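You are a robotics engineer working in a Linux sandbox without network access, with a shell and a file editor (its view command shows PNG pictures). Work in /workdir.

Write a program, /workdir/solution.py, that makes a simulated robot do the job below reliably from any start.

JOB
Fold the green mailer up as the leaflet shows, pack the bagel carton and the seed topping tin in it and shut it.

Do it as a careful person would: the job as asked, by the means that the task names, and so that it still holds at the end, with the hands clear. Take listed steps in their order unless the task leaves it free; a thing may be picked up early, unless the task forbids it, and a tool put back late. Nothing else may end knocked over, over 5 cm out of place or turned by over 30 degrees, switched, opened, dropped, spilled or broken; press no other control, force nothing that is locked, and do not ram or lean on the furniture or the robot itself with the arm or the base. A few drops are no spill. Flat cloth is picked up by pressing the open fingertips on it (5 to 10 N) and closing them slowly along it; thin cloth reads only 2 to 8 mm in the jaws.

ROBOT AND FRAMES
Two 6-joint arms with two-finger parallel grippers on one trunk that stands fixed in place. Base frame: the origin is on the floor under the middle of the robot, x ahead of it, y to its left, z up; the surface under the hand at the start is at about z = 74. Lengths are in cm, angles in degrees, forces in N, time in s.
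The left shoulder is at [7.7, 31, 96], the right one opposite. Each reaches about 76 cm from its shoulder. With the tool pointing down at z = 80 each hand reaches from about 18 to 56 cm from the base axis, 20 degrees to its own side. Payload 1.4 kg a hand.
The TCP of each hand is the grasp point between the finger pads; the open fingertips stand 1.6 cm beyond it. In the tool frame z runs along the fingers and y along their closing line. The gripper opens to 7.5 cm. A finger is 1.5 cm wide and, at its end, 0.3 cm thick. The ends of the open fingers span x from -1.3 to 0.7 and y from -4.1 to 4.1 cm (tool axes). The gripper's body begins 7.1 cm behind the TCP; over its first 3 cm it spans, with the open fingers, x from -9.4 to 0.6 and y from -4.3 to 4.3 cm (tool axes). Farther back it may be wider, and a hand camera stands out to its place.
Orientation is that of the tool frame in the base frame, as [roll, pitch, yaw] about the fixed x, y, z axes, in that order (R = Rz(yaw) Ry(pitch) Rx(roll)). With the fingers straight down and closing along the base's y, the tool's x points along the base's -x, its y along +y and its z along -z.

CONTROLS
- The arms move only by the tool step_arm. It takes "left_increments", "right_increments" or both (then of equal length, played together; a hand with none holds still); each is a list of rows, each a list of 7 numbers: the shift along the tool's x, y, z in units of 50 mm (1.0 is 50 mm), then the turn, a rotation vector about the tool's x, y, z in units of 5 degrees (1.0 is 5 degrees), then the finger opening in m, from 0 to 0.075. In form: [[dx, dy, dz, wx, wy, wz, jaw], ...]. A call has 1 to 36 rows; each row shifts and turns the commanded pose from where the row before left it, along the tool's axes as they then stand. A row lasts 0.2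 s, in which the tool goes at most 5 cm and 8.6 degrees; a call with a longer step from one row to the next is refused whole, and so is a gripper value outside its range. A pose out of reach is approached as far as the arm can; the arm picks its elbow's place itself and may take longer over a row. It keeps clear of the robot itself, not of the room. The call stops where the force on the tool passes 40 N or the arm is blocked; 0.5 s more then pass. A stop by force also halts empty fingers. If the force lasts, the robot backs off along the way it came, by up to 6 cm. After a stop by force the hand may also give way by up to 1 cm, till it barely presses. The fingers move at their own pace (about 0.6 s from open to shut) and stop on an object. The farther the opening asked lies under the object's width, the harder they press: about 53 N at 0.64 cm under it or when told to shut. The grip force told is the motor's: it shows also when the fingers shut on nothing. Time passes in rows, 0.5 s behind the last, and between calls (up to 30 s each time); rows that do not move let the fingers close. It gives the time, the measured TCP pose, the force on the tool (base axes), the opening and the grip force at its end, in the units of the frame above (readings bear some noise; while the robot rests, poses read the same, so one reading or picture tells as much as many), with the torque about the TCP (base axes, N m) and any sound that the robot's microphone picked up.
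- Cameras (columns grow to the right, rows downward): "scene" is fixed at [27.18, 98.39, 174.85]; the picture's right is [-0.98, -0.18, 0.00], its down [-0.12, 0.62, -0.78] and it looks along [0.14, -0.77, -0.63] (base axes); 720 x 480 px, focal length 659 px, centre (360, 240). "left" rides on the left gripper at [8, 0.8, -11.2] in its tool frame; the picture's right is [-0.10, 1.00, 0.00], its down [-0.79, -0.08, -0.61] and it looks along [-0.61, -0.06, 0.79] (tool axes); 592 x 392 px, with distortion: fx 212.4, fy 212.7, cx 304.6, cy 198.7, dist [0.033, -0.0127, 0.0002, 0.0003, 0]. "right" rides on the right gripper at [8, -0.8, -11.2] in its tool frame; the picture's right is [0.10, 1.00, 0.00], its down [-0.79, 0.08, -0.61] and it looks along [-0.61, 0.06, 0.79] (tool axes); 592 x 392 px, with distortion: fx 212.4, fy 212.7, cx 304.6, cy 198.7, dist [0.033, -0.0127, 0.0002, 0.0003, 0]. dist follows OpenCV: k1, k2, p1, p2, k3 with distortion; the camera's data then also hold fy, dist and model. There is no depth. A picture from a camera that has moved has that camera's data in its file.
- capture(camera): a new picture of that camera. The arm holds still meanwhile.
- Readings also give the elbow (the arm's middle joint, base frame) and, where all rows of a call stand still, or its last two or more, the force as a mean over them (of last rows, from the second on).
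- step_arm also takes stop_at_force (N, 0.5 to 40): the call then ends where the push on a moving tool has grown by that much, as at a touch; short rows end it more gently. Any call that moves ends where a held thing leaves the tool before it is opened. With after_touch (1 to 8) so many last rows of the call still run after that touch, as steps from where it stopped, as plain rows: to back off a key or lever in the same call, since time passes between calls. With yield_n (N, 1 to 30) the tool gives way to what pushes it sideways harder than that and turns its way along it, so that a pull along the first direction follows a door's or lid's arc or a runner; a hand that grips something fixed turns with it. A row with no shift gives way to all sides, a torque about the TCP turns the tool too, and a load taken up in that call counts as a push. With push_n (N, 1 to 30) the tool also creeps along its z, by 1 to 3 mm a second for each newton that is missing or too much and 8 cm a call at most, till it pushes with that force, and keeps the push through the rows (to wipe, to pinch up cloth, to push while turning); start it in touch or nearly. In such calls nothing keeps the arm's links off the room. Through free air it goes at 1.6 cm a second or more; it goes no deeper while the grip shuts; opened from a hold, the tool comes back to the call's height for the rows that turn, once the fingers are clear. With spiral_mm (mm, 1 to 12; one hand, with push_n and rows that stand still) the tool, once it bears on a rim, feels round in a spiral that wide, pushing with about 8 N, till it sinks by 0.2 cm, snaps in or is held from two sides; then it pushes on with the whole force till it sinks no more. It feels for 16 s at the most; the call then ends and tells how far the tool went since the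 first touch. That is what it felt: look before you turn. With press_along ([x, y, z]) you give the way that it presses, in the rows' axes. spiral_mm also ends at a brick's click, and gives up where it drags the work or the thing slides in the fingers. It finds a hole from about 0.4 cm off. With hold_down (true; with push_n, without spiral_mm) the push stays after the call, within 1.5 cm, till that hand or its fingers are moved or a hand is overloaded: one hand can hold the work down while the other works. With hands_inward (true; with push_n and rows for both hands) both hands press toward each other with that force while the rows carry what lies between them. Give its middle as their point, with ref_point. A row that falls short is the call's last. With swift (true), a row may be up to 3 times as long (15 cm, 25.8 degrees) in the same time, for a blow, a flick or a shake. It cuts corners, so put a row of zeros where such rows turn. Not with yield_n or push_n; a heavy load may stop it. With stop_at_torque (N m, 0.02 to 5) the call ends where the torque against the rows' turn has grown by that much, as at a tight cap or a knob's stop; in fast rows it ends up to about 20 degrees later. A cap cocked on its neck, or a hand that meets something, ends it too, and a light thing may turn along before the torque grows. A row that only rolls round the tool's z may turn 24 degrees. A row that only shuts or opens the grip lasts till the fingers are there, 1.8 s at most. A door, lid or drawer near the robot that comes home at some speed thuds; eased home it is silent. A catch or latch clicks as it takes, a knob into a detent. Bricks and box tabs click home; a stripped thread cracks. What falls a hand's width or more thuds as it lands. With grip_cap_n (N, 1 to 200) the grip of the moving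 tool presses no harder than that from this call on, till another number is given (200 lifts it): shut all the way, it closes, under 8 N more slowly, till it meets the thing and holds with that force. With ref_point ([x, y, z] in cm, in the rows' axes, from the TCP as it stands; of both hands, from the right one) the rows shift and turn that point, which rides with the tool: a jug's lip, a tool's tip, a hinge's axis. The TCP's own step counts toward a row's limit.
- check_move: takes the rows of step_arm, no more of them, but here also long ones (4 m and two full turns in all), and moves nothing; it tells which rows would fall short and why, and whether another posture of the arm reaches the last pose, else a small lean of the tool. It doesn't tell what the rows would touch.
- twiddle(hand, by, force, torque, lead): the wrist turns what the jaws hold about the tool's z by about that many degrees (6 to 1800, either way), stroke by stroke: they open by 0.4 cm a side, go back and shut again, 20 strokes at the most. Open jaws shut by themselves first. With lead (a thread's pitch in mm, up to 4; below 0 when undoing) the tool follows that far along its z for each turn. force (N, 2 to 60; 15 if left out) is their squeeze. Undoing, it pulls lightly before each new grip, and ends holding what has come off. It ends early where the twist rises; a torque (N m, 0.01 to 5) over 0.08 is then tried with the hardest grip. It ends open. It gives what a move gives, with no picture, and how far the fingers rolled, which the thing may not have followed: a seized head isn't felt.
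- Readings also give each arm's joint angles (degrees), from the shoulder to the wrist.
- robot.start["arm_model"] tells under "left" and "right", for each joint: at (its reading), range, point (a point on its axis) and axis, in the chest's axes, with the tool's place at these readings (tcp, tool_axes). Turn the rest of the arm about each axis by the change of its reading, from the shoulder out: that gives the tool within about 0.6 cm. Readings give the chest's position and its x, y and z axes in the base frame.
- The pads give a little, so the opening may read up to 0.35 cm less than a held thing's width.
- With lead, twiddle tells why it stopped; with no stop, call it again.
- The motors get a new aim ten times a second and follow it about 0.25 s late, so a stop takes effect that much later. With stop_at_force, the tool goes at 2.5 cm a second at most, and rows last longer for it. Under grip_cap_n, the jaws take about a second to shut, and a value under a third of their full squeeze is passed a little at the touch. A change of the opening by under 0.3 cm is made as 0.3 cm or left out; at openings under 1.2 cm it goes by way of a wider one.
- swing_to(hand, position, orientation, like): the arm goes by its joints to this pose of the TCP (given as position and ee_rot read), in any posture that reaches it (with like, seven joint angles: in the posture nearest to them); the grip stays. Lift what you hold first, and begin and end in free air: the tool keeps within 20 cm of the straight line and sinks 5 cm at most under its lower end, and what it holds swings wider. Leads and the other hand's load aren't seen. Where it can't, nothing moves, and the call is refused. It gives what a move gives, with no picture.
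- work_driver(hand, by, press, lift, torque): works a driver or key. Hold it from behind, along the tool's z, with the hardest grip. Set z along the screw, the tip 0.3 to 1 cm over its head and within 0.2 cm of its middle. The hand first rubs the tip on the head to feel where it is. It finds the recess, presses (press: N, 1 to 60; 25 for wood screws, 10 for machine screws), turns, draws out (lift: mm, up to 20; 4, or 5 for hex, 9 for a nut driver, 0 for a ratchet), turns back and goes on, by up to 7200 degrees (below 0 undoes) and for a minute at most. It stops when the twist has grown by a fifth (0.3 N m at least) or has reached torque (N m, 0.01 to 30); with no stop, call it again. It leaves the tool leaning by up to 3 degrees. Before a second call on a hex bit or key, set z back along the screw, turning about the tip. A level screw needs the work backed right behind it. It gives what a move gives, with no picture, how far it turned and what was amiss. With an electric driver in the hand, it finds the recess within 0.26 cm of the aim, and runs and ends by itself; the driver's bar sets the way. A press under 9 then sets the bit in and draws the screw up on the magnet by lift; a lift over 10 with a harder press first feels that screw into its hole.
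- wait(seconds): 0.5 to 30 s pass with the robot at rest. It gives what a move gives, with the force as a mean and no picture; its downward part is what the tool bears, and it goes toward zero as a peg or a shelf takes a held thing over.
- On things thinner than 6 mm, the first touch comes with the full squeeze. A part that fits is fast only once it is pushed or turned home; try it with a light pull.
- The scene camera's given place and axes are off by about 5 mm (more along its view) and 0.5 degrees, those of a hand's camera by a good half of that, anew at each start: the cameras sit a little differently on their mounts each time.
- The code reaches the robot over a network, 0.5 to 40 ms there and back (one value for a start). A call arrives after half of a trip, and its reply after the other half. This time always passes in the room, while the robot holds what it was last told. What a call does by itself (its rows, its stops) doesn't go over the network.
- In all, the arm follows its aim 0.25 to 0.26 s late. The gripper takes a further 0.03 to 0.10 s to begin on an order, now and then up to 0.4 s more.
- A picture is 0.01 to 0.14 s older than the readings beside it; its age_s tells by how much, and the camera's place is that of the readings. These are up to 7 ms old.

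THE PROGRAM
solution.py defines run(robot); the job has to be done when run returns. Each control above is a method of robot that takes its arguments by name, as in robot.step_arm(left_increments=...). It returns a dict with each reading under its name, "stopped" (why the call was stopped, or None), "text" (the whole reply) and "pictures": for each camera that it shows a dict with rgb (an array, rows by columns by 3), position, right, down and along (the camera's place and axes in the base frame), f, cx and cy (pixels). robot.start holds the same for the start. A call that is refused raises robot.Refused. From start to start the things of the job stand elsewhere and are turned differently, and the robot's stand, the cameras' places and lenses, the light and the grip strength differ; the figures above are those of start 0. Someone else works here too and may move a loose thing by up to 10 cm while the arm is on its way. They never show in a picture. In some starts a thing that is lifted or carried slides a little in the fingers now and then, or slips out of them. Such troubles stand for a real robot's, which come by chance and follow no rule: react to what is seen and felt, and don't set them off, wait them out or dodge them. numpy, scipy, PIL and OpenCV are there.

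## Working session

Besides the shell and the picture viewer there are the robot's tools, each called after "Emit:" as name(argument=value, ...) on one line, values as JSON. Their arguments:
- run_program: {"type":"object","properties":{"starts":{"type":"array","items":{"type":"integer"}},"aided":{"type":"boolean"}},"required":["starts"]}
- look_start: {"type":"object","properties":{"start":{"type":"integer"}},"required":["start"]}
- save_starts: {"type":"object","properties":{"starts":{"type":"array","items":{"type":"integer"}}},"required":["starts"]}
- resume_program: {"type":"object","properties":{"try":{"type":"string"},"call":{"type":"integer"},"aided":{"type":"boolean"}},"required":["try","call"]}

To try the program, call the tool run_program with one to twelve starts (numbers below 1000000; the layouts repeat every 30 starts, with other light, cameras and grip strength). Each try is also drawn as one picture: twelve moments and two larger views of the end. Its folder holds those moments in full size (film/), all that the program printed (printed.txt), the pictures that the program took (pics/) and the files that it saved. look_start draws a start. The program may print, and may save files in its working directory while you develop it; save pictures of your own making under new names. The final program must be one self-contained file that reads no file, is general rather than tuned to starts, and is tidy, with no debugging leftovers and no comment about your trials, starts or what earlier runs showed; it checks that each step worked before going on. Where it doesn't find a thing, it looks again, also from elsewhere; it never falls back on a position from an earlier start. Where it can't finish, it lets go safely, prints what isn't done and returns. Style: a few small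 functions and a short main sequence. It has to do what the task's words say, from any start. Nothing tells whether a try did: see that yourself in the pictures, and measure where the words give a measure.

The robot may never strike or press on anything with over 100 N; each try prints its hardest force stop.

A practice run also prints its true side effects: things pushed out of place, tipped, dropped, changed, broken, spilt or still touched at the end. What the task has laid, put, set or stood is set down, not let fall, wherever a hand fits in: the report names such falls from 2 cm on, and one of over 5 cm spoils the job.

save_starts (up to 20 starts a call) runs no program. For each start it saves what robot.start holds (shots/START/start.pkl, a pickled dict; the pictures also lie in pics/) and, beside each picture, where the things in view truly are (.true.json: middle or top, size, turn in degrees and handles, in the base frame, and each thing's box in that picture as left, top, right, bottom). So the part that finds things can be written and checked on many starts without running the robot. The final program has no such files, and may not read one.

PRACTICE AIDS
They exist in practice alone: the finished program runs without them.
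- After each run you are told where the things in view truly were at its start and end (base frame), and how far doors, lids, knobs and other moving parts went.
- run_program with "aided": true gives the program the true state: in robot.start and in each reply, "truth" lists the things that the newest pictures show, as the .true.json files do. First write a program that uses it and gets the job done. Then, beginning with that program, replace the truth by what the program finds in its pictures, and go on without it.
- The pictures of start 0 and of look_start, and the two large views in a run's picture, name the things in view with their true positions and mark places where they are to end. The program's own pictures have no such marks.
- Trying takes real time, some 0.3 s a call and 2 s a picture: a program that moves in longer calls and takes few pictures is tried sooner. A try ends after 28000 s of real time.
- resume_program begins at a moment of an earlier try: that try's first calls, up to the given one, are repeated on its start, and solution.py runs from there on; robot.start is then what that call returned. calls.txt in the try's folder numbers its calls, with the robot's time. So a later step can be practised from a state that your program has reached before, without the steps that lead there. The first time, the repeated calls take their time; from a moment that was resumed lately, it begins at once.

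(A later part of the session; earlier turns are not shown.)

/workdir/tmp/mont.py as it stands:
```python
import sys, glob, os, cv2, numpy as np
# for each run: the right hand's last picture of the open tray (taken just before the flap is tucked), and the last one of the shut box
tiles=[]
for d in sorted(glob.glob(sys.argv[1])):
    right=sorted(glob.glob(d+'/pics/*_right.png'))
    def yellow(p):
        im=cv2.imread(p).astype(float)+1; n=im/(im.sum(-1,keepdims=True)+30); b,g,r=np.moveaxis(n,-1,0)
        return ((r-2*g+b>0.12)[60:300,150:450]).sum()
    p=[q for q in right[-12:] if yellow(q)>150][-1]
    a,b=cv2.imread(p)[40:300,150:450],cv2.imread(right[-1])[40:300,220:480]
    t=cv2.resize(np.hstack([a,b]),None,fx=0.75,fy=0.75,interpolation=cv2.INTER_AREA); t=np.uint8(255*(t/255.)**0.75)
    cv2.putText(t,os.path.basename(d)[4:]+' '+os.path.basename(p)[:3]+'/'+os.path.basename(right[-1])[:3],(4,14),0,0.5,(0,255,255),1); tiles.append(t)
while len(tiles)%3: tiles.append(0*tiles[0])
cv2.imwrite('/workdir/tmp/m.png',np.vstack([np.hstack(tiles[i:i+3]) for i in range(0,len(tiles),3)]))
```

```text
truly, at the end (base frame, cm): green mailer right wall top middle [39.7, -9.9, 80.5], turned to 80.8 degrees (shut 90.0, open 0.0); green mailer left wall top middle [40.3, 8.2, 80.5], turned to 87.1 degrees (shut 90.0, open 0.0); green mailer right outer wall middle [39.6, -10.2, 77.3], turned to 89.6 degrees (shut 90.0, open 0.0); green mailer left outer wall middle [40.3, 8.5, 77.3], turned to 89.6 degrees (shut 90.0, open 0.0); green mailer right inner wall middle [39.7, -9.5, 77.5], turned to 98.5 degrees (shut 90.0, open 0.0); green mailer left inner wall middle [40.3, 7.8, 77.4], turned to 92.2 degrees (shut 90.0, open 0.0); green mailer lid middle [40.0, -0.9, 80.2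], turned to 91.2 degrees (shut 90.0, open 0.0); green mailer front wall middle [34.3, -0.7, 77.3], turned to 89.2 degrees (shut 90.0, open 0.0); green mailer tuck flap middle [34.6, -0.7, 77.2], turned to 88.4 degrees (shut 90.0, open 0.0)
truly, parts that move: green mailer left inner wall turns from 90 (shut) to 0 (open) degrees: 0 at the start, 0 to 106.3 on the way, 92.2 at the end; green mailer left wall top turns from 90 (shut) to 0 (open) degrees: 0 at the start, 0 to 92.2 on the way, 87.1 at the end; green mailer left front ear turns from 90 (shut) to 0 (open) degrees: -0 at the start, -66.2 to 172 on the way, 89.5 at the end; green mailer left outer wall turns from 90 (shut) to 0 (open) degrees: -0 at the start, -0 to 90.4 on the way, 89.6 at the end; green mailer right lid wing turns from 90 (shut) to 0 (open) degrees: 0 at the start, 0 to 172 on the way, 103.1 at the end; green mailer tuck flap turns from 90 (shut) to 0 (open) degrees: -0 at the start, -0 to 115.2 on the way, 88.4 at the end; green mailer left back ear turns from 90 (shut) to 0 (open) degrees: 0 at the start, 0 to 172 on the way, 89.5 at the end; green mailer front wall turns from 90 (shut) to 0 (open) degrees: 0 at the start, 0 to 157.8 on the way, 89.2 at the end
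The mailer is folded, packed and shut.

start 124: the program ran to its end; ended at 543 s after 437 calls; force stops 0; side effects: none; picture: runs/112_start124/film.png
truly, at the start (base frame, cm): green mailer middle [43.9, -7.9, 74.1], turned -110.0 degrees; bagel carton middle [47.8, 22.9, 75.1], turned -54.0 degrees; green mailer inside top [44.3, -8.1, 74.3], turned -110.0 degrees; seed topping tin middle [49.8, -30.1, 74.8], turned 113.0 degrees; green mailer left front ear middle [39.7, 5.8, 74.1], turned to -0.0 degrees (shut 90.0, open 0.0); green mailer front wall middle [35.7, -5.0, 74.1], turned to 0.0 degrees (shut 90.0, open 0.0); green mailer left outer wall middle [48.2, 3.8, 74.1], turned to -0.0 degrees (shut 90.0, open 0.0); green mailer left wall top middle [49.3, 7.1, 74.1], turned to 0.0 degrees (shut 90.0, open 0.0); green mailer left inner wall middle [50.5, 10.4, 74.1], turned to 0.0 degrees (shut 90.0, open 0.0); green mailer right front ear middle [31.9, -15.8, 74.1], turned to -0.0 degrees (shut 90.0, open 0.0); green mailer left back ear middle [56.0, 0.0, 74.1], turned to 0.0 degrees (shut 90.0, open 0.0); green mailer back wall middle [52.2, -10.9, 74.1], turned to -0.0 degrees (shut 90.0, open 0.0); green mailer right outer wall middle [39.7, -19.7, 74.1], turned to -0.0 degrees (shut 90.0, open 0.0); green mailer right inner wall middle [37.4, -26.2, 74.1], turned to 0.0 degrees (shut 90.0, open 0.0); green mailer right wall top middle [38.6, -23.0, 74.1], turned to 0.0 degrees (shut 90.0, open 0.0); green mailer left lid wing middle [63.9, -3.9, 74.1], turned to 0.0 degrees (shut 90.0, open 0.0)
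truly, at the end (base frame, cm): green mailer right wall top middle [40.4, -9.8, 80.5], turned to 79.0 degrees (shut 90.0, open 0.0); green mailer left wall top middle [41.3, 8.2, 80.5], turned to 88.0 degrees (shut 90.0, open 0.0); green mailer right outer wall middle [40.4, -10.1, 77.3], turned to 89.7 degrees (shut 90.0, open 0.0); green mailer left outer wall middle [41.3, 8.5, 77.3], turned to 89.6 degrees (shut 90.0, open 0.0); green mailer right inner wall middle [40.4, -9.4, 77.5], turned to 100.3 degrees (shut 90.0, open 0.0); green mailer left inner wall middle [41.3, 7.8, 77.4], turned to 91.3 degrees (shut 90.0, open 0.0); green mailer lid middle [40.9, -0.8, 80.2], turned to 91.4 degrees (shut 90.0, open 0.0); green mailer front wall middle [35.2, -0.5, 77.3], turned to 89.4 degrees (shut 90.0, open 0.0); green mailer tuck flap middle [35.5, -0.5, 77.2], turned to 88.2 degrees (shut 90.0, open 0.0)
truly, parts that move: green mailer left front ear turns from 90 (shut) to 0 (open) degrees: -0 at the start, -46.8 to 172 on the way, 89.5 at the end; green mailer front wall turns from 90 (shut) to 0 (open) degrees: 0 at the start, -0.1 to 152.4 on the way, 89.4 at the end; green mailer left outer wall turns from 90 (shut) to 0 (open) degrees: -0 at the start, -0 to 90.4 on the way, 89.6 at the end; green mailer left wall top turns from 90 (shut) to 0 (open) degrees: 0 at the start, 0 to 90.7 on the way, 88 at the end; green mailer left inner wall turns from 90 (shut) to 0 (open) degrees: 0 at the start, 0 to 109.2 on the way, 91.3 at the end; green mailer right front ear turns from 90 (shut) to 0 (open) degrees: -0 at the start, -46.8 to 172 on the way, 89.5 at the end; green mailer left back ear turns from 90 (shut) to 0 (open) degrees: 0 at the start, 0 to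 172 on the way, 89.5 at the end; green mailer back wall turns from 90 (shut) to 0 (open) degrees: -0 at the start, -0.2 to 91 on the way, 91 at the end
The mailer is folded, packed and shut.

start 125: the program ran to its end; ended at 582 s after 457 calls; force stops 0; side effects: none; picture: runs/112_start125/film.png
truly, at the start (base frame, cm): green mailer middle [50.5, 4.5, 74.1], turned 122.0 degrees; bagel carton middle [60.9, 37.1, 75.1], turned 13.0 degrees; green mailer inside top [50.1, 4.3, 74.3], turned 122.0 degrees; seed topping tin middle [67.5, -24.2, 74.8], turned 177.0 degrees; green mailer right inner wall middle [40.0, 20.9, 74.1], turned to 0.0 degrees (shut 90.0, open 0.0); green mailer right wall top middle [41.9, 18.0, 74.1], turned to 0.0 degrees (shut 90.0, open 0.0); green mailer right back ear middle [37.0, 9.5, 74.1], turned to 0.0 degrees (shut 90.0, open 0.0); green mailer right outer wall middle [43.8, 15.0, 74.1], turned to -0.0 degrees (shut 90.0, open 0.0); green mailer right lid wing middle [30.1, 4.0, 74.1], turned to 0.0 degrees (shut 90.0, open 0.0); green mailer right front ear middle [51.6, 18.8, 74.1], turned to -0.0 degrees (shut 90.0, open 0.0); green mailer back wall middle [43.0, -0.3, 74.1], turned to -0.0 degrees (shut 90.0, open 0.0); green mailer lid middle [35.7, -4.9, 74.1], turned to -0.0 degrees (shut 90.0, open 0.0); green mailer front wall middle [57.9, 9.2, 74.1], turned to 0.0 degrees (shut 90.0, open 0.0); green mailer tuck flap middle [28.8, -9.3, 74.1], turned to -0.0 degrees (shut 90.0, open 0.0); green mailer left back ear middle [49.3, -9.9, 74.1], turned to 0.0 degrees (shut 90.0, open 0.0); green mailer left lid wing middle [41.4, -13.8, 74.1], turned to 0.0 degrees (shut 90.0, open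 0.0)
truly, at the end (base frame, cm): green mailer right wall top middle [38.4, -9.5, 80.5], turned to 79.8 degrees (shut 90.0, open 0.0); green mailer left wall top middle [39.0, 8.5, 80.5], turned to 80.8 degrees (shut 90.0, open 0.0); green mailer right outer wall middle [38.4, -9.9, 77.3], turned to 89.6 degrees (shut 90.0, open 0.0); green mailer left outer wall middle [39.0, 8.8, 77.3], turned to 89.6 degrees (shut 90.0, open 0.0); green mailer right inner wall middle [38.4, -9.2, 77.5], turned to 99.5 degrees (shut 90.0, open 0.0); green mailer left inner wall middle [39.0, 8.1, 77.5], turned to 98.4 degrees (shut 90.0, open 0.0); green mailer lid middle [38.7, -0.5, 80.2], turned to 91.3 degrees (shut 90.0, open 0.0); green mailer tuck flap middle [33.3, -0.4, 77.2], turned to 88.3 degrees (shut 90.0, open 0.0); green mailer front wall middle [33.0, -0.3, 77.3], turned to 89.3 degrees (shut 90.0, open 0.0)
truly, parts that move: green mailer right inner wall turns from 90 (shut) to 0 (open) degrees: 0 at the start, 0 to 111.2 on the way, 99.5 at the end; green mailer right wall top turns from 90 (shut) to 0 (open) degrees: 0 at the start, 0 to 89.5 on the way, 79.8 at the end; green mailer right back ear turns from 90 (shut) to 0 (open) degrees: 0 at the start, 0 to 172 on the way, 89.5 at the end; green mailer right outer wall turns from 90 (shut) to 0 (open) degrees: -0 at the start, -0 to 90.4 on the way, 89.6 at the end; green mailer right lid wing turns from 90 (shut) to 0 (open) degrees: 0 at the start, 0 to 172 on the way, 103.1 at the end; green mailer right front ear turns from 90 (shut) to 0 (open) degrees: -0 at the start, -40.7 to 172 on the way, 89.5 at the end; green mailer back wall turns from 90 (shut) to 0 (open) degrees: -0 at the start, -0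 to 91.1 on the way, 91.1 at the end; green mailer lid turns from 90 (shut) to 0 (open) degrees: -0 at the start, -20.9 to 91.3 on the way, 91.3 at the end
The mailer is folded, packed and shut.

start 126: the program ran to its end; ended at 544 s after 446 calls; force stops 0; side effects: none; picture: runs/112_start126/film.png
truly, at the start (base frame, cm): green mailer middle [37.9, -8.3, 74.1], turned -36.0 degrees; bagel carton middle [53.2, 22.1, 75.1], turned -36.0 degrees; green mailer inside top [38.2, -8.0, 74.3], turned -36.0 degrees; seed topping tin middle [42.1, -42.3, 74.8], turned 93.0 degrees; green mailer right front ear middle [42.1, -22.1, 74.1], turned to -0.0 degrees (shut 90.0, open 0.0); green mailer front wall middle [32.7, -15.4, 74.1], turned to 0.0 degrees (shut 90.0, open 0.0); green mailer right outer wall middle [48.0, -15.7, 74.1], turned to -0.0 degrees (shut 90.0, open 0.0); green mailer right wall top middle [50.8, -17.8, 74.1], turned to 0.0 degrees (shut 90.0, open 0.0); green mailer left front ear middle [23.5, -8.6, 74.1], turned to -0.0 degrees (shut 90.0, open 0.0); green mailer right inner wall middle [53.6, -19.8, 74.1], turned to 0.0 degrees (shut 90.0, open 0.0); green mailer left outer wall middle [27.8, -1.0, 74.1], turned to -0.0 degrees (shut 90.0, open 0.0); green mailer right back ear middle [52.3, -8.1, 74.1], turned to 0.0 degrees (shut 90.0, open 0.0); green mailer back wall middle [43.1, -1.2, 74.1], turned to -0.0 degrees (shut 90.0, open 0.0); green mailer left lid wing middle [39.7, 12.0, 74.1], turned to 0.0 degrees (shut 90.0, open 0.0); green mailer left wall top middle [25.0, 1.1, 74.1], turned to -0.0 degrees (shut 90.0, open 0.0); green mailer left inner wall middle [22.2, 3.1, 74.1], turned to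 -0.0 degrees (shut 90.0, open 0.0)
truly, at the end (base frame, cm): green mailer left wall top middle [39.0, 8.6, 80.4], turned to 92.9 degrees (shut 90.0, open 0.0); green mailer right wall top middle [38.3, -9.4, 80.5], turned to 80.7 degrees (shut 90.0, open 0.0); green mailer left outer wall middle [39.0, 8.9, 77.3], turned to 89.6 degrees (shut 90.0, open 0.0); green mailer right outer wall middle [38.3, -9.8, 77.3], turned to 89.6 degrees (shut 90.0, open 0.0); green mailer left inner wall middle [39.0, 8.2, 77.3], turned to 86.5 degrees (shut 90.0, open 0.0); green mailer right inner wall middle [38.4, -9.1, 77.5], turned to 98.5 degrees (shut 90.0, open 0.0); green mailer left lid wing middle [39.1, 7.3, 77.9], turned to 102.3 degrees (shut 90.0, open 0.0); green mailer lid middle [38.7, -0.4, 80.2], turned to 91.4 degrees (shut 90.0, open 0.0); green mailer tuck flap middle [33.3, -0.2, 77.2], turned to 88.1 degrees (shut 90.0, open 0.0); green mailer front wall middle [33.0, -0.2, 77.3], turned to 89.3 degrees (shut 90.0, open 0.0); green mailer back wall middle [44.3, -0.6, 77.3], turned to 91.0 degrees (shut 90.0, open 0.0); leaflet middle [80.3, -14.7, 87.3], turned -98.0 degrees
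truly, parts that move: green mailer right front ear turns from 90 (shut) to 0 (open) degrees: -0 at the start, -68.6 to 172 on the way, 89.5 at the end; green mailer front wall turns from 90 (shut) to 0 (open) degrees: 0 at the start, 0 to 158.6 on the way, 89.3 at the end; green mailer right outer wall turns from 90 (shut) to 0 (open) degrees: -0 at the start, -0 to 90.4 on the way, 89.6 at the end; green mailer right wall top turns from 90 (shut) to 0 (open) degrees: 0 at the start, 0 to 94.7 on the way, 80.7 at the end; green mailer left front ear turns from 90 (shut) to 0 (open) degrees: -0 at the start, -68.6 to 172 on the way, 89.5 at the end; green mailer right inner wall turns from 90 (shut) to 0 (open) degrees: 0 at the start, 0 to 111 on the way, 98.5 at the end; green mailer left outer wall turns from 90 (shut) to 0 (open) degrees: -0 at the start, -0 to 90.4 on the way, 89.6 at the end; green mailer right back ear turns from 90 (shut) to 0 (open) degrees: 0 at the start, 0 to 172 on the way, 89.5 at the end
The mailer is folded, packed and shut.

start 127: the program ran to its end; ended at 533 s after 430 calls; force stops 0; side effects: none; picture: runs/112_start127/film.png
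truly, at the start (base frame, cm): green mailer middle [36.9, 3.9, 74.1], turned -55.0 degrees; bagel carton middle [61.9, 33.4, 75.1], turned 11.0 degrees; green mailer inside top [37.2, 4.1, 74.3], turned -55.0 degrees; seed topping tin middle [31.6, -19.1, 74.8], turned 173.0 degrees; green mailer right front ear middle [36.3, -10.5, 74.1], turned to -0.0 degrees (shut 90.0, open 0.0); green mailer front wall middle [29.7, -1.1, 74.1], turned to 0.0 degrees (shut 90.0, open 0.0); green mailer right outer wall middle [44.0, -6.4, 74.1], turned to -0.0 degrees (shut 90.0, open 0.0); green mailer right wall top middle [46.0, -9.3, 74.1], turned to 0.0 degrees (shut 90.0, open 0.0); green mailer right inner wall middle [47.9, -12.1, 74.1], turned to 0.0 degrees (shut 90.0, open 0.0); green mailer left front ear middle [23.2, 8.4, 74.1], turned to -0.0 degrees (shut 90.0, open 0.0); green mailer right back ear middle [50.6, -0.7, 74.1], turned to 0.0 degrees (shut 90.0, open 0.0); green mailer back wall middle [44.2, 8.9, 74.1], turned to -0.0 degrees (shut 90.0, open 0.0); green mailer left outer wall middle [29.8, 14.2, 74.1], turned to -0.0 degrees (shut 90.0, open 0.0); green mailer left wall top middle [27.8, 17.0, 74.1], turned to 0.0 degrees (shut 90.0, open 0.0); green mailer left back ear middle [37.5, 18.3, 74.1], turned to 0.0 degrees (shut 90.0, open 0.0); green mailer right lid wing middle [57.3, 5.1, 74.1], turned to 0.0 degrees (shut 90.0, open 0.0)
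truly, at the end (base frame, cm): green mailer right wall top middle [39.5, -10.1, 80.5], turned to 79.5 degrees (shut 90.0, open 0.0); green mailer left wall top middle [40.0, 7.9, 80.5], turned to 89.7 degrees (shut 90.0, open 0.0); green mailer right outer wall middle [39.5, -10.5, 77.3], turned to 89.7 degrees (shut 90.0, open 0.0); green mailer left outer wall middle [40.0, 8.2, 77.3], turned to 89.6 degrees (shut 90.0, open 0.0); green mailer right inner wall middle [39.5, -9.8, 77.5], turned to 99.8 degrees (shut 90.0, open 0.0); green mailer left inner wall middle [40.0, 7.5, 77.4], turned to 89.7 degrees (shut 90.0, open 0.0); green mailer left lid wing middle [40.1, 6.6, 77.9], turned to 102.1 degrees (shut 90.0, open 0.0); green mailer lid middle [39.8, -1.1, 80.2], turned to 91.4 degrees (shut 90.0, open 0.0); green mailer front wall middle [34.1, -0.9, 77.3], turned to 89.3 degrees (shut 90.0, open 0.0); green mailer tuck flap middle [34.4, -1.0, 77.2], turned to 88.2 degrees (shut 90.0, open 0.0); leaflet middle [79.5, 3.7, 87.3], turned -95.0 degrees
truly, parts that move: green mailer right front ear turns from 90 (shut) to 0 (open) degrees: -0 at the start, -43.1 to 172 on the way, 89.5 at the end; green mailer front wall turns from 90 (shut) to 0 (open) degrees: 0 at the start, 0 to 151.2 on the way, 89.3 at the end; green mailer right outer wall turns from 90 (shut) to 0 (open) degrees: -0 at the start, -0 to 90.4 on the way, 89.7 at the end; green mailer right wall top turns from 90 (shut) to 0 (open) degrees: 0 at the start, 0 to 89.8 on the way, 79.5 at the end; green mailer right inner wall turns from 90 (shut) to 0 (open) degrees: 0 at the start, 0 to 104.3 on the way, 99.8 at the end; green mailer left front ear turns from 90 (shut) to 0 (open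) degrees: -0 at the start, -43.1 to 172 on the way, 89.5 at the end; green mailer right back ear turns from 90 (shut) to 0 (open) degrees: 0 at the start, 0 to 172 on the way, 89.5 at the end; green mailer back wall turns from 90 (shut) to 0 (open) degrees: -0 at the start, -0 to 91.1 on the way, 91 at the end
The mailer is folded, packed and shut.

start 128: the program ran to its end; ended at 569 s after 459 calls; force stops 0; side effects: none; picture: runs/112_start128/film.png
truly, at the start (base frame, cm): green mailer middle [36.5, 9.7, 74.1], turned -114.0 degrees; bagel carton middle [38.2, 45.2, 75.1], turned 148.0 degrees; green mailer inside top [36.9, 9.5, 74.3], turned -114.0 degrees; seed topping tin middle [33.2, -17.8, 74.8], turned 87.0 degrees; green mailer right inner wall middle [28.5, -8.0, 74.1], turned to 0.0 degrees (shut 90.0, open 0.0); green mailer right wall top middle [29.9, -4.9, 74.1], turned to 0.0 degrees (shut 90.0, open 0.0); green mailer right outer wall middle [31.4, -1.7, 74.1], turned to -0.0 degrees (shut 90.0, open 0.0); green mailer right front ear middle [23.9, 2.8, 74.1], turned to -0.0 degrees (shut 90.0, open 0.0); green mailer right back ear middle [39.7, -4.4, 74.1], turned to 0.0 degrees (shut 90.0, open 0.0); green mailer front wall middle [28.5, 13.3, 74.1], turned to 0.0 degrees (shut 90.0, open 0.0); green mailer back wall middle [44.6, 6.0, 74.1], turned to -0.0 degrees (shut 90.0, open 0.0); green mailer right lid wing middle [48.1, -7.1, 74.1], turned to 0.0 degrees (shut 90.0, open 0.0); green mailer lid middle [52.4, 2.5, 74.1], turned to -0.0 degrees (shut 90.0, open 0.0); green mailer left front ear middle [33.4, 23.7, 74.1], turned to -0.0 degrees (shut 90.0, open 0.0); green mailer left outer wall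 middle [41.7, 21.1, 74.1], turned to -0.0 degrees (shut 90.0, open 0.0); green mailer left back ear middle [49.2, 16.6, 74.1], turned to 0.0 degrees (shut 90.0, open 0.0)
truly, at the end (base frame, cm): green mailer right wall top middle [39.9, -9.7, 80.5], turned to 79.2 degrees (shut 90.0, open 0.0); green mailer left wall top middle [40.8, 8.4, 80.5], turned to 85.3 degrees (shut 90.0, open 0.0); green mailer right outer wall middle [39.9, -10.0, 77.3], turned to 89.7 degrees (shut 90.0, open 0.0); green mailer right inner wall middle [39.9, -9.3, 77.5], turned to 100.1 degrees (shut 90.0, open 0.0); green mailer left outer wall middle [40.8, 8.7, 77.3], turned to 89.6 degrees (shut 90.0, open 0.0); green mailer left inner wall middle [40.8, 8.0, 77.4], turned to 94.0 degrees (shut 90.0, open 0.0); green mailer lid middle [40.4, -0.6, 80.2], turned to 91.4 degrees (shut 90.0, open 0.0); green mailer front wall middle [34.6, -0.4, 77.3], turned to 89.3 degrees (shut 90.0, open 0.0); green mailer tuck flap middle [35.0, -0.4, 77.2], turned to 88.2 degrees (shut 90.0, open 0.0); green mailer back wall middle [45.9, -0.9, 77.3], turned to 91.0 degrees (shut 90.0, open 0.0); leaflet middle [76.1, 10.5, 87.3], turned -83.0 degrees
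truly, parts that move: green mailer right inner wall turns from 90 (shut) to 0 (open) degrees: 0 at the start, 0 to 111.2 on the way, 100.1 at the end; green mailer right wall top turns from 90 (shut) to 0 (open) degrees: 0 at the start, 0 to 89.7 on the way, 79.2 at the end; green mailer right outer wall turns from 90 (shut) to 0 (open) degrees: -0 at the start, -0 to 90.4 on the way, 89.7 at the end; green mailer right front ear turns from 90 (shut) to 0 (open) degrees: -0 at the start, -59.9 to 172 on the way, 89.5 at the end; green mailer right back ear turns from 90 (shut) to 0 (open) degrees: 0 at the start, 0 to 172 on the way, 89.5 at the end; green mailer front wall turns from 90 (shut) to 0 (open) degrees: 0 at the start, 0 to 156.1 on the way, 89.3 at the end; green mailer back wall turns from 90 (shut) to 0 (open) degrees: -0 at the start, -0.1 to 91 on the way, 91 at the end; green mailer right lid wing turns from 90 (shut) to 0 (open) degrees: 0 at the start, 0 to 172 on the way, 103.2 at the end
The mailer is folded, packed and shut.

start 129: the program ran to its end; ended at 529 s after 431 calls; force stops 0; side effects: none; picture: runs/112_start129/film.png
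truly, at the start (base frame, cm): green mailer middle [47.8, 6.2, 74.1], turned -146.0 degrees; bagel carton middle [52.4, 29.0, 75.1], turned -24.0 degrees; green mailer inside top [48.0, 5.8, 74.3], turned -146.0 degrees; seed topping tin middle [50.5, -41.3, 74.8], turned -150.0 degrees; green mailer front wall middle [42.9, 13.4, 74.1], turned to 0.0 degrees (shut 90.0, open 0.0); green mailer left front ear middle [52.5, 19.8, 74.1], turned to -0.0 degrees (shut 90.0, open 0.0)
truly, at the end (base frame, cm): green mailer left wall top middle [39.7, 8.0, 80.5], turned to 81.3 degrees (shut 90.0, open 0.0); green mailer right wall top middle [39.1, -10.0, 80.5], turned to 79.0 degrees (shut 90.0, open 0.0); green mailer left outer wall middle [39.7, 8.4, 77.3], turned to 89.6 degrees (shut 90.0, open 0.0); green mailer right outer wall middle [39.1, -10.3, 77.3], turned to 89.7 degrees (shut 90.0, open 0.0); green mailer left inner wall middle [39.7, 7.7, 77.5], turned to 98.0 degrees (shut 90.0, open 0.0); green mailer right inner wall middle [39.1, -9.6, 77.5], turned to 100.2 degrees (shut 90.0, open 0.0); green mailer lid middle [39.4, -1.0, 80.2], turned to 91.3 degrees (shut 90.0, open 0.0); green mailer front wall middle [33.7, -0.8, 77.3], turned to 89.3 degrees (shut 90.0, open 0.0); green mailer tuck flap middle [34.0, -0.8, 77.2], turned to 88.3 degrees (shut 90.0, open 0.0); green mailer back wall middle [45.0, -1.2, 77.3], turned to 91.1 degrees (shut 90.0, open 0.0)
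truly, parts that move: green mailer front wall turns from 90 (shut) to 0 (open) degrees: 0 at the start, 0 to 151.3 on the way, 89.3 at the end; green mailer left front ear turns from 90 (shut) to 0 (open) degrees: -0 at the start, -43.3 to 172 on the way, 89.5 at the end; green mailer right front ear turns from 90 (shut) to 0 (open) degrees: -0 at the start, -43.3 to 172 on the way, 89.5 at the end; green mailer right back ear turns from 90 (shut) to 0 (open) degrees: 0 at the start, 0 to 172 on the way, 89.5 at the end; green mailer right inner wall turns from 90 (shut) to 0 (open) degrees: -0 at the start, -0 to 111 on the way, 100.2 at the end; green mailer right wall top turns from 90 (shut) to 0 (open) degrees: -0 at the start, -0 to 89.3 on the way, 79 at the end; green mailer right lid wing turns from 90 (shut) to 0 (open) degrees: 0 at the start, 0 to 172 on the way, 103 at the end; green mailer right outer wall turns from 90 (shut) to 0 (open) degrees: -0 at the start, -0 to 90.4 on the way, 89.7 at the end
The mailer is folded, packed and shut.

start 130: the program ran to its end; ended at 583 s after 452 calls; force stops 0; side effects: none; picture: runs/112_start130/film.png
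truly, at the start (base frame, cm): green mailer middle [43.1, -16.3, 74.1], turned 62.0 degrees; bagel carton middle [42.3, 21.3, 75.1], turned 73.0 degrees; green mailer inside top [42.8, -16.1, 74.3], turned 62.0 degrees; seed topping tin middle [33.0, -45.8, 74.8], turned 57.0 degrees; green mailer left wall top middle [35.7, -30.4, 74.1], turned to 0.0 degrees (shut 90.0, open 0.0); green mailer left outer wall middle [37.3, -27.4, 74.1], turned to -0.0 degrees (shut 90.0, open 0.0); green mailer left inner wall middle [34.1, -33.5, 74.1], turned to 0.0 degrees (shut 90.0, open 0.0); green mailer right lid wing middle [32.6, 1.2, 74.1], turned to 0.0 degrees (shut 90.0, open 0.0); green mailer left back ear middle [30.1, -22.4, 74.1], turned to 0.0 degrees (shut 90.0, open 0.0); green mailer tuck flap middle [20.4, -4.3, 74.1], turned to -0.0 degrees (shut 90.0, open 0.0); green mailer lid middle [27.7, -8.1, 74.1], turned to -0.0 degrees (shut 90.0, open 0.0); green mailer left front ear middle [45.4, -30.5, 74.1], turned to -0.0 degrees (shut 90.0, open 0.0); green mailer right back ear middle [40.9, -2.1, 74.1], turned to 0.0 degrees (shut 90.0, open 0.0); green mailer left lid wing middle [22.8, -17.4, 74.1], turned to 0.0 degrees (shut 90.0, open 0.0); green mailer back wall middle [35.3, -12.2, 74.1], turned to -0.0 degrees (shut 90.0, open 0.0); green mailer front wall middle [50.9, -20.4, 74.1], turned to 0.0 degrees (shut 90.0, open 0.0)
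truly, at the end (base frame, cm): green mailer left wall top middle [40.4, 8.2, 80.5], turned to 86.1 degrees (shut 90.0, open 0.0); green mailer right wall top middle [39.3, -9.8, 80.5], turned to 79.6 degrees (shut 90.0, open 0.0); green mailer left outer wall middle [40.5, 8.5, 77.3], turned to 89.6 degrees (shut 90.0, open 0.0); green mailer right outer wall middle [39.3, -10.1, 77.3], turned to 89.7 degrees (shut 90.0, open 0.0); green mailer left inner wall middle [40.4, 7.8, 77.4], turned to 93.2 degrees (shut 90.0, open 0.0); green mailer right inner wall middle [39.4, -9.4, 77.5], turned to 99.6 degrees (shut 90.0, open 0.0); green mailer lid middle [39.9, -0.8, 80.2], turned to 91.3 degrees (shut 90.0, open 0.0); green mailer front wall middle [34.2, -0.5, 77.3], turned to 89.3 degrees (shut 90.0, open 0.0); green mailer tuck flap middle [34.5, -0.5, 77.2], turned to 88.3 degrees (shut 90.0, open 0.0); leaflet middle [73.8, -29.2, 87.3], turned -103.0 degrees
truly, parts that move: green mailer left wall top turns from 90 (shut) to 0 (open) degrees: 0 at the start, 0 to 89.7 on the way, 86.1 at the end; green mailer left outer wall turns from 90 (shut) to 0 (open) degrees: -0 at the start, -0 to 90.4 on the way, 89.6 at the end; green mailer left inner wall turns from 90 (shut) to 0 (open) degrees: 0 at the start, 0 to 108.4 on the way, 93.2 at the end; green mailer right lid wing turns from 90 (shut) to 0 (open) degrees: 0 at the start, 0 to 172 on the way, 103.2 at the end; green mailer left back ear turns from 90 (shut) to 0 (open) degrees: 0 at the start, 0 to 172 on the way, 89.5 at the end; green mailer tuck flap turns from 90 (shut) to 0 (open) degrees: -0 at the start, -0 to 115.2 on the way, 88.3 at the end; green mailer lid turns from 90 (shut) to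 0 (open) degrees: -0 at the start, -22 to 91.3 on the way, 91.3 at the end; green mailer left front ear turns from 90 (shut) to 0 (open) degrees: -0 at the start, -46.5 to 172 on the way, 89.5 at the end
The mailer is folded, packed and shut.

start 131: the program ran to its end; ended at 540 s after 430 calls; force stops 0; side effects: none; picture: runs/112_start131/film.png
truly, at the start (base frame, cm): green mailer middle [43.2, -9.9, 74.1], turned -112.0 degrees; bagel carton middle [42.3, 27.2, 75.1], turned 29.0 degrees; green mailer inside top [43.6, -10.0, 74.3], turned -112.0 degrees; seed topping tin middle [43.8, -39.5, 74.8], turned -64.0 degrees; green mailer right front ear middle [30.9, -17.3, 74.1], turned to -0.0 degrees (shut 90.0, open 0.0); green mailer right outer wall middle [38.5, -21.5, 74.1], turned to -0.0 degrees (shut 90.0, open 0.0); green mailer right wall top middle [37.2, -24.7, 74.1], turned to 0.0 degrees (shut 90.0, open 0.0); green mailer right inner wall middle [35.9, -27.9, 74.1], turned to 0.0 degrees (shut 90.0, open 0.0); green mailer right back ear middle [46.9, -23.8, 74.1], turned to 0.0 degrees (shut 90.0, open 0.0); green mailer front wall middle [35.1, -6.6, 74.1], turned to 0.0 degrees (shut 90.0, open 0.0); green mailer back wall middle [51.4, -13.2, 74.1], turned to -0.0 degrees (shut 90.0, open 0.0); green mailer right lid wing middle [55.5, -26.2, 74.1], turned to 0.0 degrees (shut 90.0, open 0.0); green mailer left front ear middle [39.5, 4.0, 74.1], turned to -0.0 degrees (shut 90.0, open 0.0); green mailer lid middle [59.4, -16.5, 74.1], turned to -0.0 degrees (shut 90.0, open 0.0); green mailer left outer wall middle [48.0, 1.7, 74.1], turned to -0.0 degrees (shut 90.0, open 0.0); green mailer left back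 ear middle [55.6, -2.5, 74.1], turned to 0.0 degrees (shut 90.0, open 0.0)
truly, at the end (base frame, cm): green mailer right wall top middle [39.3, -9.4, 80.5], turned to 78.1 degrees (shut 90.0, open 0.0); green mailer left wall top middle [39.8, 8.6, 80.5], turned to 80.6 degrees (shut 90.0, open 0.0); green mailer right outer wall middle [39.3, -9.7, 77.3], turned to 89.7 degrees (shut 90.0, open 0.0); green mailer left outer wall middle [39.8, 9.0, 77.3], turned to 89.6 degrees (shut 90.0, open 0.0); green mailer right inner wall middle [39.3, -9.0, 77.5], turned to 101.1 degrees (shut 90.0, open 0.0); green mailer left inner wall middle [39.8, 8.3, 77.5], turned to 98.7 degrees (shut 90.0, open 0.0); green mailer lid middle [39.6, -0.4, 80.2], turned to 91.4 degrees (shut 90.0, open 0.0); green mailer tuck flap middle [34.2, -0.2, 77.2], turned to 88.2 degrees (shut 90.0, open 0.0); green mailer front wall middle [33.9, -0.2, 77.3], turned to 89.4 degrees (shut 90.0, open 0.0)
truly, parts that move: green mailer right front ear turns from 90 (shut) to 0 (open) degrees: -0 at the start, -51.9 to 172 on the way, 89.5 at the end; green mailer right outer wall turns from 90 (shut) to 0 (open) degrees: -0 at the start, -0 to 90.4 on the way, 89.7 at the end; green mailer right wall top turns from 90 (shut) to 0 (open) degrees: 0 at the start, 0 to 92.3 on the way, 78.1 at the end; green mailer right inner wall turns from 90 (shut) to 0 (open) degrees: 0 at the start, 0 to 111.4 on the way, 101.1 at the end; green mailer right back ear turns from 90 (shut) to 0 (open) degrees: 0 at the start, 0 to 172 on the way, 89.5 at the end; green mailer front wall turns from 90 (shut) to 0 (open) degrees: 0 at the start, 0 to 153.9 on the way, 89.4 at the end; green mailer back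 wall turns from 90 (shut) to 0 (open) degrees: -0 at the start, -0.1 to 91 on the way, 91 at the end; green mailer right lid wing turns from 90 (shut) to 0 (open) degrees: 0 at the start, 0 to 172 on the way, 103 at the end
The mailer is folded, packed and shut.
```

```bash
cd /workdir && md5sum solution.py tmp/final_112.py && python3 tmp/mont.py 'runs/112_*' && ls -la tmp/m.png && ls -d runs/112_* && wc solution.py
```

```text
ebb1dd64a31611acb786c46b4f775110  solution.py
ebb1dd64a31611acb786c46b4f775110  tmp/final_112.py
-rw-r--r-- 1 agent agent 1321302 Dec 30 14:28 tmp/m.png
runs/112_start120
runs/112_start121
runs/112_start122
runs/112_start123
runs/112_start124
runs/112_start125
runs/112_start126
runs/112_start127
runs/112_start128
runs/112_start129
runs/112_start130
runs/112_start131
 1473  9294 72589 solution.py
```

View /workdir/tmp/m.png

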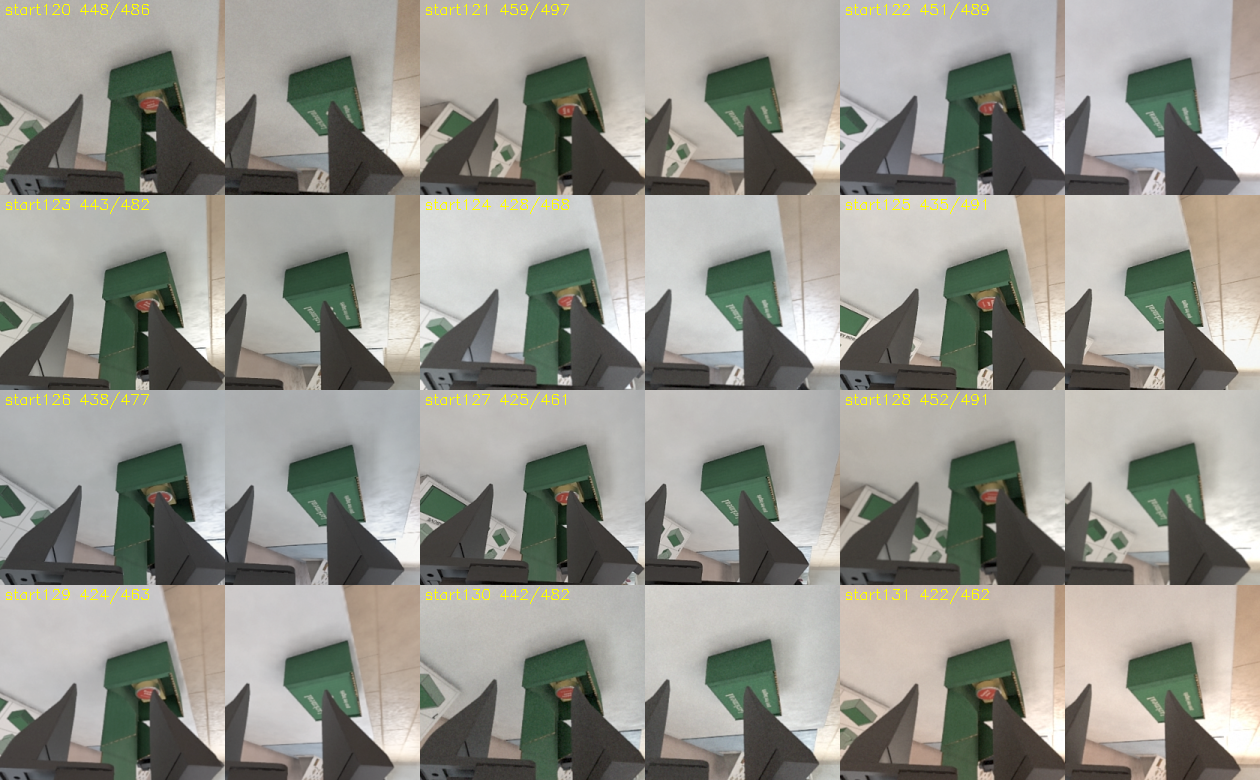

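Emit:
run_program(starts=[132,133,134,135,136,137,138,139,140,141,142,143])

```text
start 132: the program ran to its end; ended at 530 s after 435 calls; force stops 0; side effects: none; picture: runs/113_start132/film.png
truly, at the start (base frame, cm): green mailer middle [35.0, -1.2, 74.1], turned -125.0 degrees; bagel carton middle [26.9, 26.4, 75.1], turned -73.0 degrees; green mailer inside top [35.4, -1.4, 74.3], turned -125.0 degrees; seed topping tin middle [33.9, -42.1, 74.8], turned 30.0 degrees; green mailer front wall middle [27.9, 3.9, 74.1], turned to 0.0 degrees (shut 90.0, open 0.0); green mailer left front ear middle [34.6, 13.2, 74.1], turned to -0.0 degrees (shut 90.0, open 0.0); green mailer right front ear middle [21.3, -5.6, 74.1], turned to -0.0 degrees (shut 90.0, open 0.0); green mailer right wall top middle [25.8, -14.2, 74.1], turned to 0.0 degrees (shut 90.0, open 0.0); green mailer right outer wall middle [27.8, -11.4, 74.1], turned to -0.0 degrees (shut 90.0, open 0.0); green mailer right back ear middle [35.5, -15.6, 74.1], turned to 0.0 degrees (shut 90.0, open 0.0); green mailer right inner wall middle [23.8, -17.0, 74.1], turned to 0.0 degrees (shut 90.0, open 0.0); green mailer left outer wall middle [42.2, 9.0, 74.1], turned to -0.0 degrees (shut 90.0, open 0.0); green mailer left wall top middle [44.2, 11.9, 74.1], turned to 0.0 degrees (shut 90.0, open 0.0); green mailer back wall middle [42.2, -6.3, 74.1], turned to -0.0 degrees (shut 90.0, open 0.0); green mailer right lid wing middle [43.2, -19.9, 74.1], turned to 0.0 degrees (shut 90.0, open 0.0); green mailer left inner wall middle [46.2, 14.7, 74.1], turned to 0.0 degrees (shut 90.0, open 0.0)
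truly, at the end (base frame, cm): green mailer right wall top middle [38.9, -10.0, 80.5], turned to 79.8 degrees (shut 90.0, open 0.0); green mailer left wall top middle [38.8, 8.1, 80.5], turned to 82.4 degrees (shut 90.0, open 0.0); green mailer right outer wall middle [38.9, -10.3, 77.3], turned to 89.6 degrees (shut 90.0, open 0.0); green mailer left outer wall middle [38.8, 8.4, 77.3], turned to 89.6 degrees (shut 90.0, open 0.0); green mailer right inner wall middle [38.9, -9.6, 77.5], turned to 99.4 degrees (shut 90.0, open 0.0); green mailer left inner wall middle [38.8, 7.7, 77.4], turned to 96.9 degrees (shut 90.0, open 0.0); green mailer lid middle [38.9, -1.0, 80.2], turned to 91.2 degrees (shut 90.0, open 0.0); green mailer tuck flap middle [33.5, -1.0, 77.2], turned to 88.4 degrees (shut 90.0, open 0.0); green mailer front wall middle [33.2, -1.0, 77.3], turned to 89.2 degrees (shut 90.0, open 0.0); leaflet middle [75.1, -8.9, 87.3], turned -94.0 degrees
truly, parts that move: green mailer front wall turns from 90 (shut) to 0 (open) degrees: 0 at the start, 0 to 153.7 on the way, 89.2 at the end; green mailer left front ear turns from 90 (shut) to 0 (open) degrees: -0 at the start, -52 to 172 on the way, 89.5 at the end; green mailer right front ear turns from 90 (shut) to 0 (open) degrees: -0 at the start, -52 to 172 on the way, 89.5 at the end; green mailer right wall top turns from 90 (shut) to 0 (open) degrees: 0 at the start, 0 to 91.5 on the way, 79.8 at the end; green mailer right outer wall turns from 90 (shut) to 0 (open) degrees: -0 at the start, -0 to 90.4 on the way, 89.6 at the end; green mailer right back ear turns from 90 (shut) to 0 (open) degrees: 0 at the start, 0 to 172 on the way, 89.5 at the end; green mailer right inner wall turns from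 90 (shut) to 0 (open) degrees: 0 at the start, 0 to 111.2 on the way, 99.4 at the end; green mailer left outer wall turns from 90 (shut) to 0 (open) degrees: -0 at the start, -0 to 90.4 on the way, 89.6 at the end
The mailer is folded, packed and shut.

start 133: the program ran to its end; ended at 612 s after 491 calls; force stops 0; side effects: none; picture: runs/113_start133/film.png
truly, at the start (base frame, cm): green mailer middle [41.2, -4.6, 74.1], turned 15.0 degrees; bagel carton middle [46.3, 34.9, 75.1], turned 45.0 degrees; green mailer inside top [41.1, -4.2, 74.3], turned 15.0 degrees; seed topping tin middle [45.0, -31.2, 74.8], turned 4.0 degrees; green mailer left lid wing middle [26.4, 9.4, 74.1], turned to 0.0 degrees (shut 90.0, open 0.0); green mailer left back ear middle [27.8, 0.7, 74.1], turned to 0.0 degrees (shut 90.0, open 0.0); green mailer lid middle [36.6, 12.2, 74.1], turned to -0.0 degrees (shut 90.0, open 0.0); green mailer tuck flap middle [34.4, 20.2, 74.1], turned to -0.0 degrees (shut 90.0, open 0.0); green mailer back wall middle [38.9, 3.9, 74.1], turned to -0.0 degrees (shut 90.0, open 0.0); green mailer left outer wall middle [29.2, -7.9, 74.1], turned to -0.0 degrees (shut 90.0, open 0.0); green mailer left wall top middle [25.8, -8.9, 74.1], turned to -0.0 degrees (shut 90.0, open 0.0); green mailer left inner wall middle [22.5, -9.8, 74.1], turned to -0.0 degrees (shut 90.0, open 0.0); green mailer right lid wing middle [46.7, 15.0, 74.1], turned to 0.0 degrees (shut 90.0, open 0.0); green mailer right back ear middle [50.0, 6.8, 74.1], turned to 0.0 degrees (shut 90.0, open 0.0); green mailer left front ear middle [32.4, -16.0, 74.1], turned to -0.0 degrees (shut 90.0, open 0.0); green mailer front wall middle [43.5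, -13.1, 74.1], turned to 0.0 degrees (shut 90.0, open 0.0)
truly, at the end (base frame, cm): green mailer right wall top middle [39.6, -9.6, 80.5], turned to 79.2 degrees (shut 90.0, open 0.0); green mailer left wall top middle [40.5, 8.4, 80.5], turned to 82.5 degrees (shut 90.0, open 0.0); green mailer right outer wall middle [39.5, -9.9, 77.3], turned to 89.7 degrees (shut 90.0, open 0.0); green mailer right inner wall middle [39.6, -9.2, 77.5], turned to 100.1 degrees (shut 90.0, open 0.0); green mailer left outer wall middle [40.5, 8.7, 77.3], turned to 89.6 degrees (shut 90.0, open 0.0); green mailer left inner wall middle [40.4, 8.0, 77.4], turned to 96.8 degrees (shut 90.0, open 0.0); green mailer lid middle [40.0, -0.6, 80.2], turned to 91.4 degrees (shut 90.0, open 0.0); green mailer front wall middle [34.3, -0.3, 77.3], turned to 89.3 degrees (shut 90.0, open 0.0); green mailer tuck flap middle [34.6, -0.3, 77.2], turned to 88.2 degrees (shut 90.0, open 0.0); leaflet middle [74.3, 5.8, 87.3], turned -71.0 degrees
truly, parts that move: green mailer left lid wing turns from 90 (shut) to 0 (open) degrees: 0 at the start, 0 to 172 on the way, 102.3 at the end; green mailer left back ear turns from 90 (shut) to 0 (open) degrees: 0 at the start, 0 to 172 on the way, 89.5 at the end; green mailer lid turns from 90 (shut) to 0 (open) degrees: -0 at the start, -22.3 to 91.4 on the way, 91.4 at the end; green mailer tuck flap turns from 90 (shut) to 0 (open) degrees: -0 at the start, -0 to 115.2 on the way, 88.2 at the end; green mailer back wall turns from 90 (shut) to 0 (open) degrees: -0 at the start, -0 to 91 on the way, 91 at the end; green mailer left outer wall turns from 90 (shut) to 0 (open) degrees: -0 at the start, -0 to 90.4 on the way, 89.6 at the end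; green mailer left wall top turns from 90 (shut) to 0 (open) degrees: -0 at the start, -0 to 91.6 on the way, 82.5 at the end; green mailer left inner wall turns from 90 (shut) to 0 (open) degrees: -0 at the start, -0 to 108.1 on the way, 96.8 at the end
Trouble: an arm was stopped
Trouble: something slipped from the fingers
The mailer is folded, packed and shut.

start 134: the program ran to its end; ended at 572 s after 464 calls; force stops 0; side effects: none; picture: runs/113_start134/film.png
truly, at the start (base frame, cm): green mailer middle [38.3, -12.7, 74.1], turned -14.0 degrees; bagel carton middle [32.3, 32.1, 75.1], turned 145.0 degrees; green mailer inside top [38.4, -12.3, 74.3], turned -14.0 degrees; seed topping tin middle [47.5, -41.3, 74.8], turned 125.0 degrees; green mailer left lid wing middle [32.5, 6.9, 74.1], turned to 0.0 degrees (shut 90.0, open 0.0); green mailer left front ear middle [25.0, -18.2, 74.1], turned to -0.0 degrees (shut 90.0, open 0.0); green mailer left back ear middle [29.4, -1.4, 74.1], turned to 0.0 degrees (shut 90.0, open 0.0); green mailer left outer wall middle [26.2, -9.6, 74.1], turned to -0.0 degrees (shut 90.0, open 0.0); green mailer front wall middle [36.2, -21.2, 74.1], turned to 0.0 degrees (shut 90.0, open 0.0); green mailer left wall top middle [22.9, -8.7, 74.1], turned to -0.0 degrees (shut 90.0, open 0.0); green mailer left inner wall middle [19.5, -7.8, 74.1], turned to -0.0 degrees (shut 90.0, open 0.0); green mailer lid middle [42.7, 4.2, 74.1], turned to -0.0 degrees (shut 90.0, open 0.0); green mailer back wall middle [40.5, -4.1, 74.1], turned to -0.0 degrees (shut 90.0, open 0.0); green mailer tuck flap middle [44.7, 12.2, 74.1], turned to -0.0 degrees (shut 90.0, open 0.0); green mailer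 right front ear middle [47.3, -23.9, 74.1], turned to -0.0 degrees (shut 90.0, open 0.0); green mailer right outer wall middle [50.4, -15.8, 74.1], turned to -0.0 degrees (shut 90.0, open 0.0)
truly, at the end (base frame, cm): green mailer right wall top middle [39.4, -10.1, 80.5], turned to 79.2 degrees (shut 90.0, open 0.0); green mailer left wall top middle [40.2, 7.9, 80.5], turned to 80.8 degrees (shut 90.0, open 0.0); green mailer right outer wall middle [39.4, -10.5, 77.3], turned to 89.7 degrees (shut 90.0, open 0.0); green mailer left outer wall middle [40.2, 8.2, 77.3], turned to 89.6 degrees (shut 90.0, open 0.0); green mailer right inner wall middle [39.5, -9.8, 77.5], turned to 100.0 degrees (shut 90.0, open 0.0); green mailer left inner wall middle [40.2, 7.5, 77.5], turned to 98.5 degrees (shut 90.0, open 0.0); green mailer lid middle [39.9, -1.1, 80.2], turned to 91.2 degrees (shut 90.0, open 0.0); green mailer front wall middle [34.1, -0.9, 77.3], turned to 89.2 degrees (shut 90.0, open 0.0); green mailer tuck flap middle [34.4, -0.9, 77.2], turned to 88.4 degrees (shut 90.0, open 0.0); green mailer back wall middle [45.4, -1.4, 77.3], turned to 91.2 degrees (shut 90.0, open 0.0); leaflet middle [77.4, -15.4, 87.3], turned -92.0 degrees
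truly, parts that move: green mailer left lid wing turns from 90 (shut) to 0 (open) degrees: 0 at the start, 0 to 172 on the way, 102.2 at the end; green mailer left front ear turns from 90 (shut) to 0 (open) degrees: -0 at the start, -52.1 to 172 on the way, 89.5 at the end; green mailer left back ear turns from 90 (shut) to 0 (open) degrees: 0 at the start, 0 to 172 on the way, 89.5 at the end; green mailer left outer wall turns from 90 (shut) to 0 (open) degrees: -0 at the start, -0 to 90.4 on the way, 89.6 at the end; green mailer front wall turns from 90 (shut) to 0 (open) degrees: 0 at the start, 0 to 153.8 on the way, 89.2 at the end; green mailer left wall top turns from 90 (shut) to 0 (open) degrees: -0 at the start, -0 to 92.1 on the way, 80.8 at the end; green mailer left inner wall turns from 90 (shut) to 0 (open) degrees: -0 at the start, -0 to 110.1 on the way, 98.5 at the end; green mailer lid turns from 90 (shut) to 0 (open) degrees: -0 at the start, -21.2 to 91.2 on the way, 91.2 at the end
The mailer is folded, packed and shut.

start 135: the program ran to its end; ended at 522 s after 435 calls; force stops 0; side effects: none; picture: runs/113_start135/film.png
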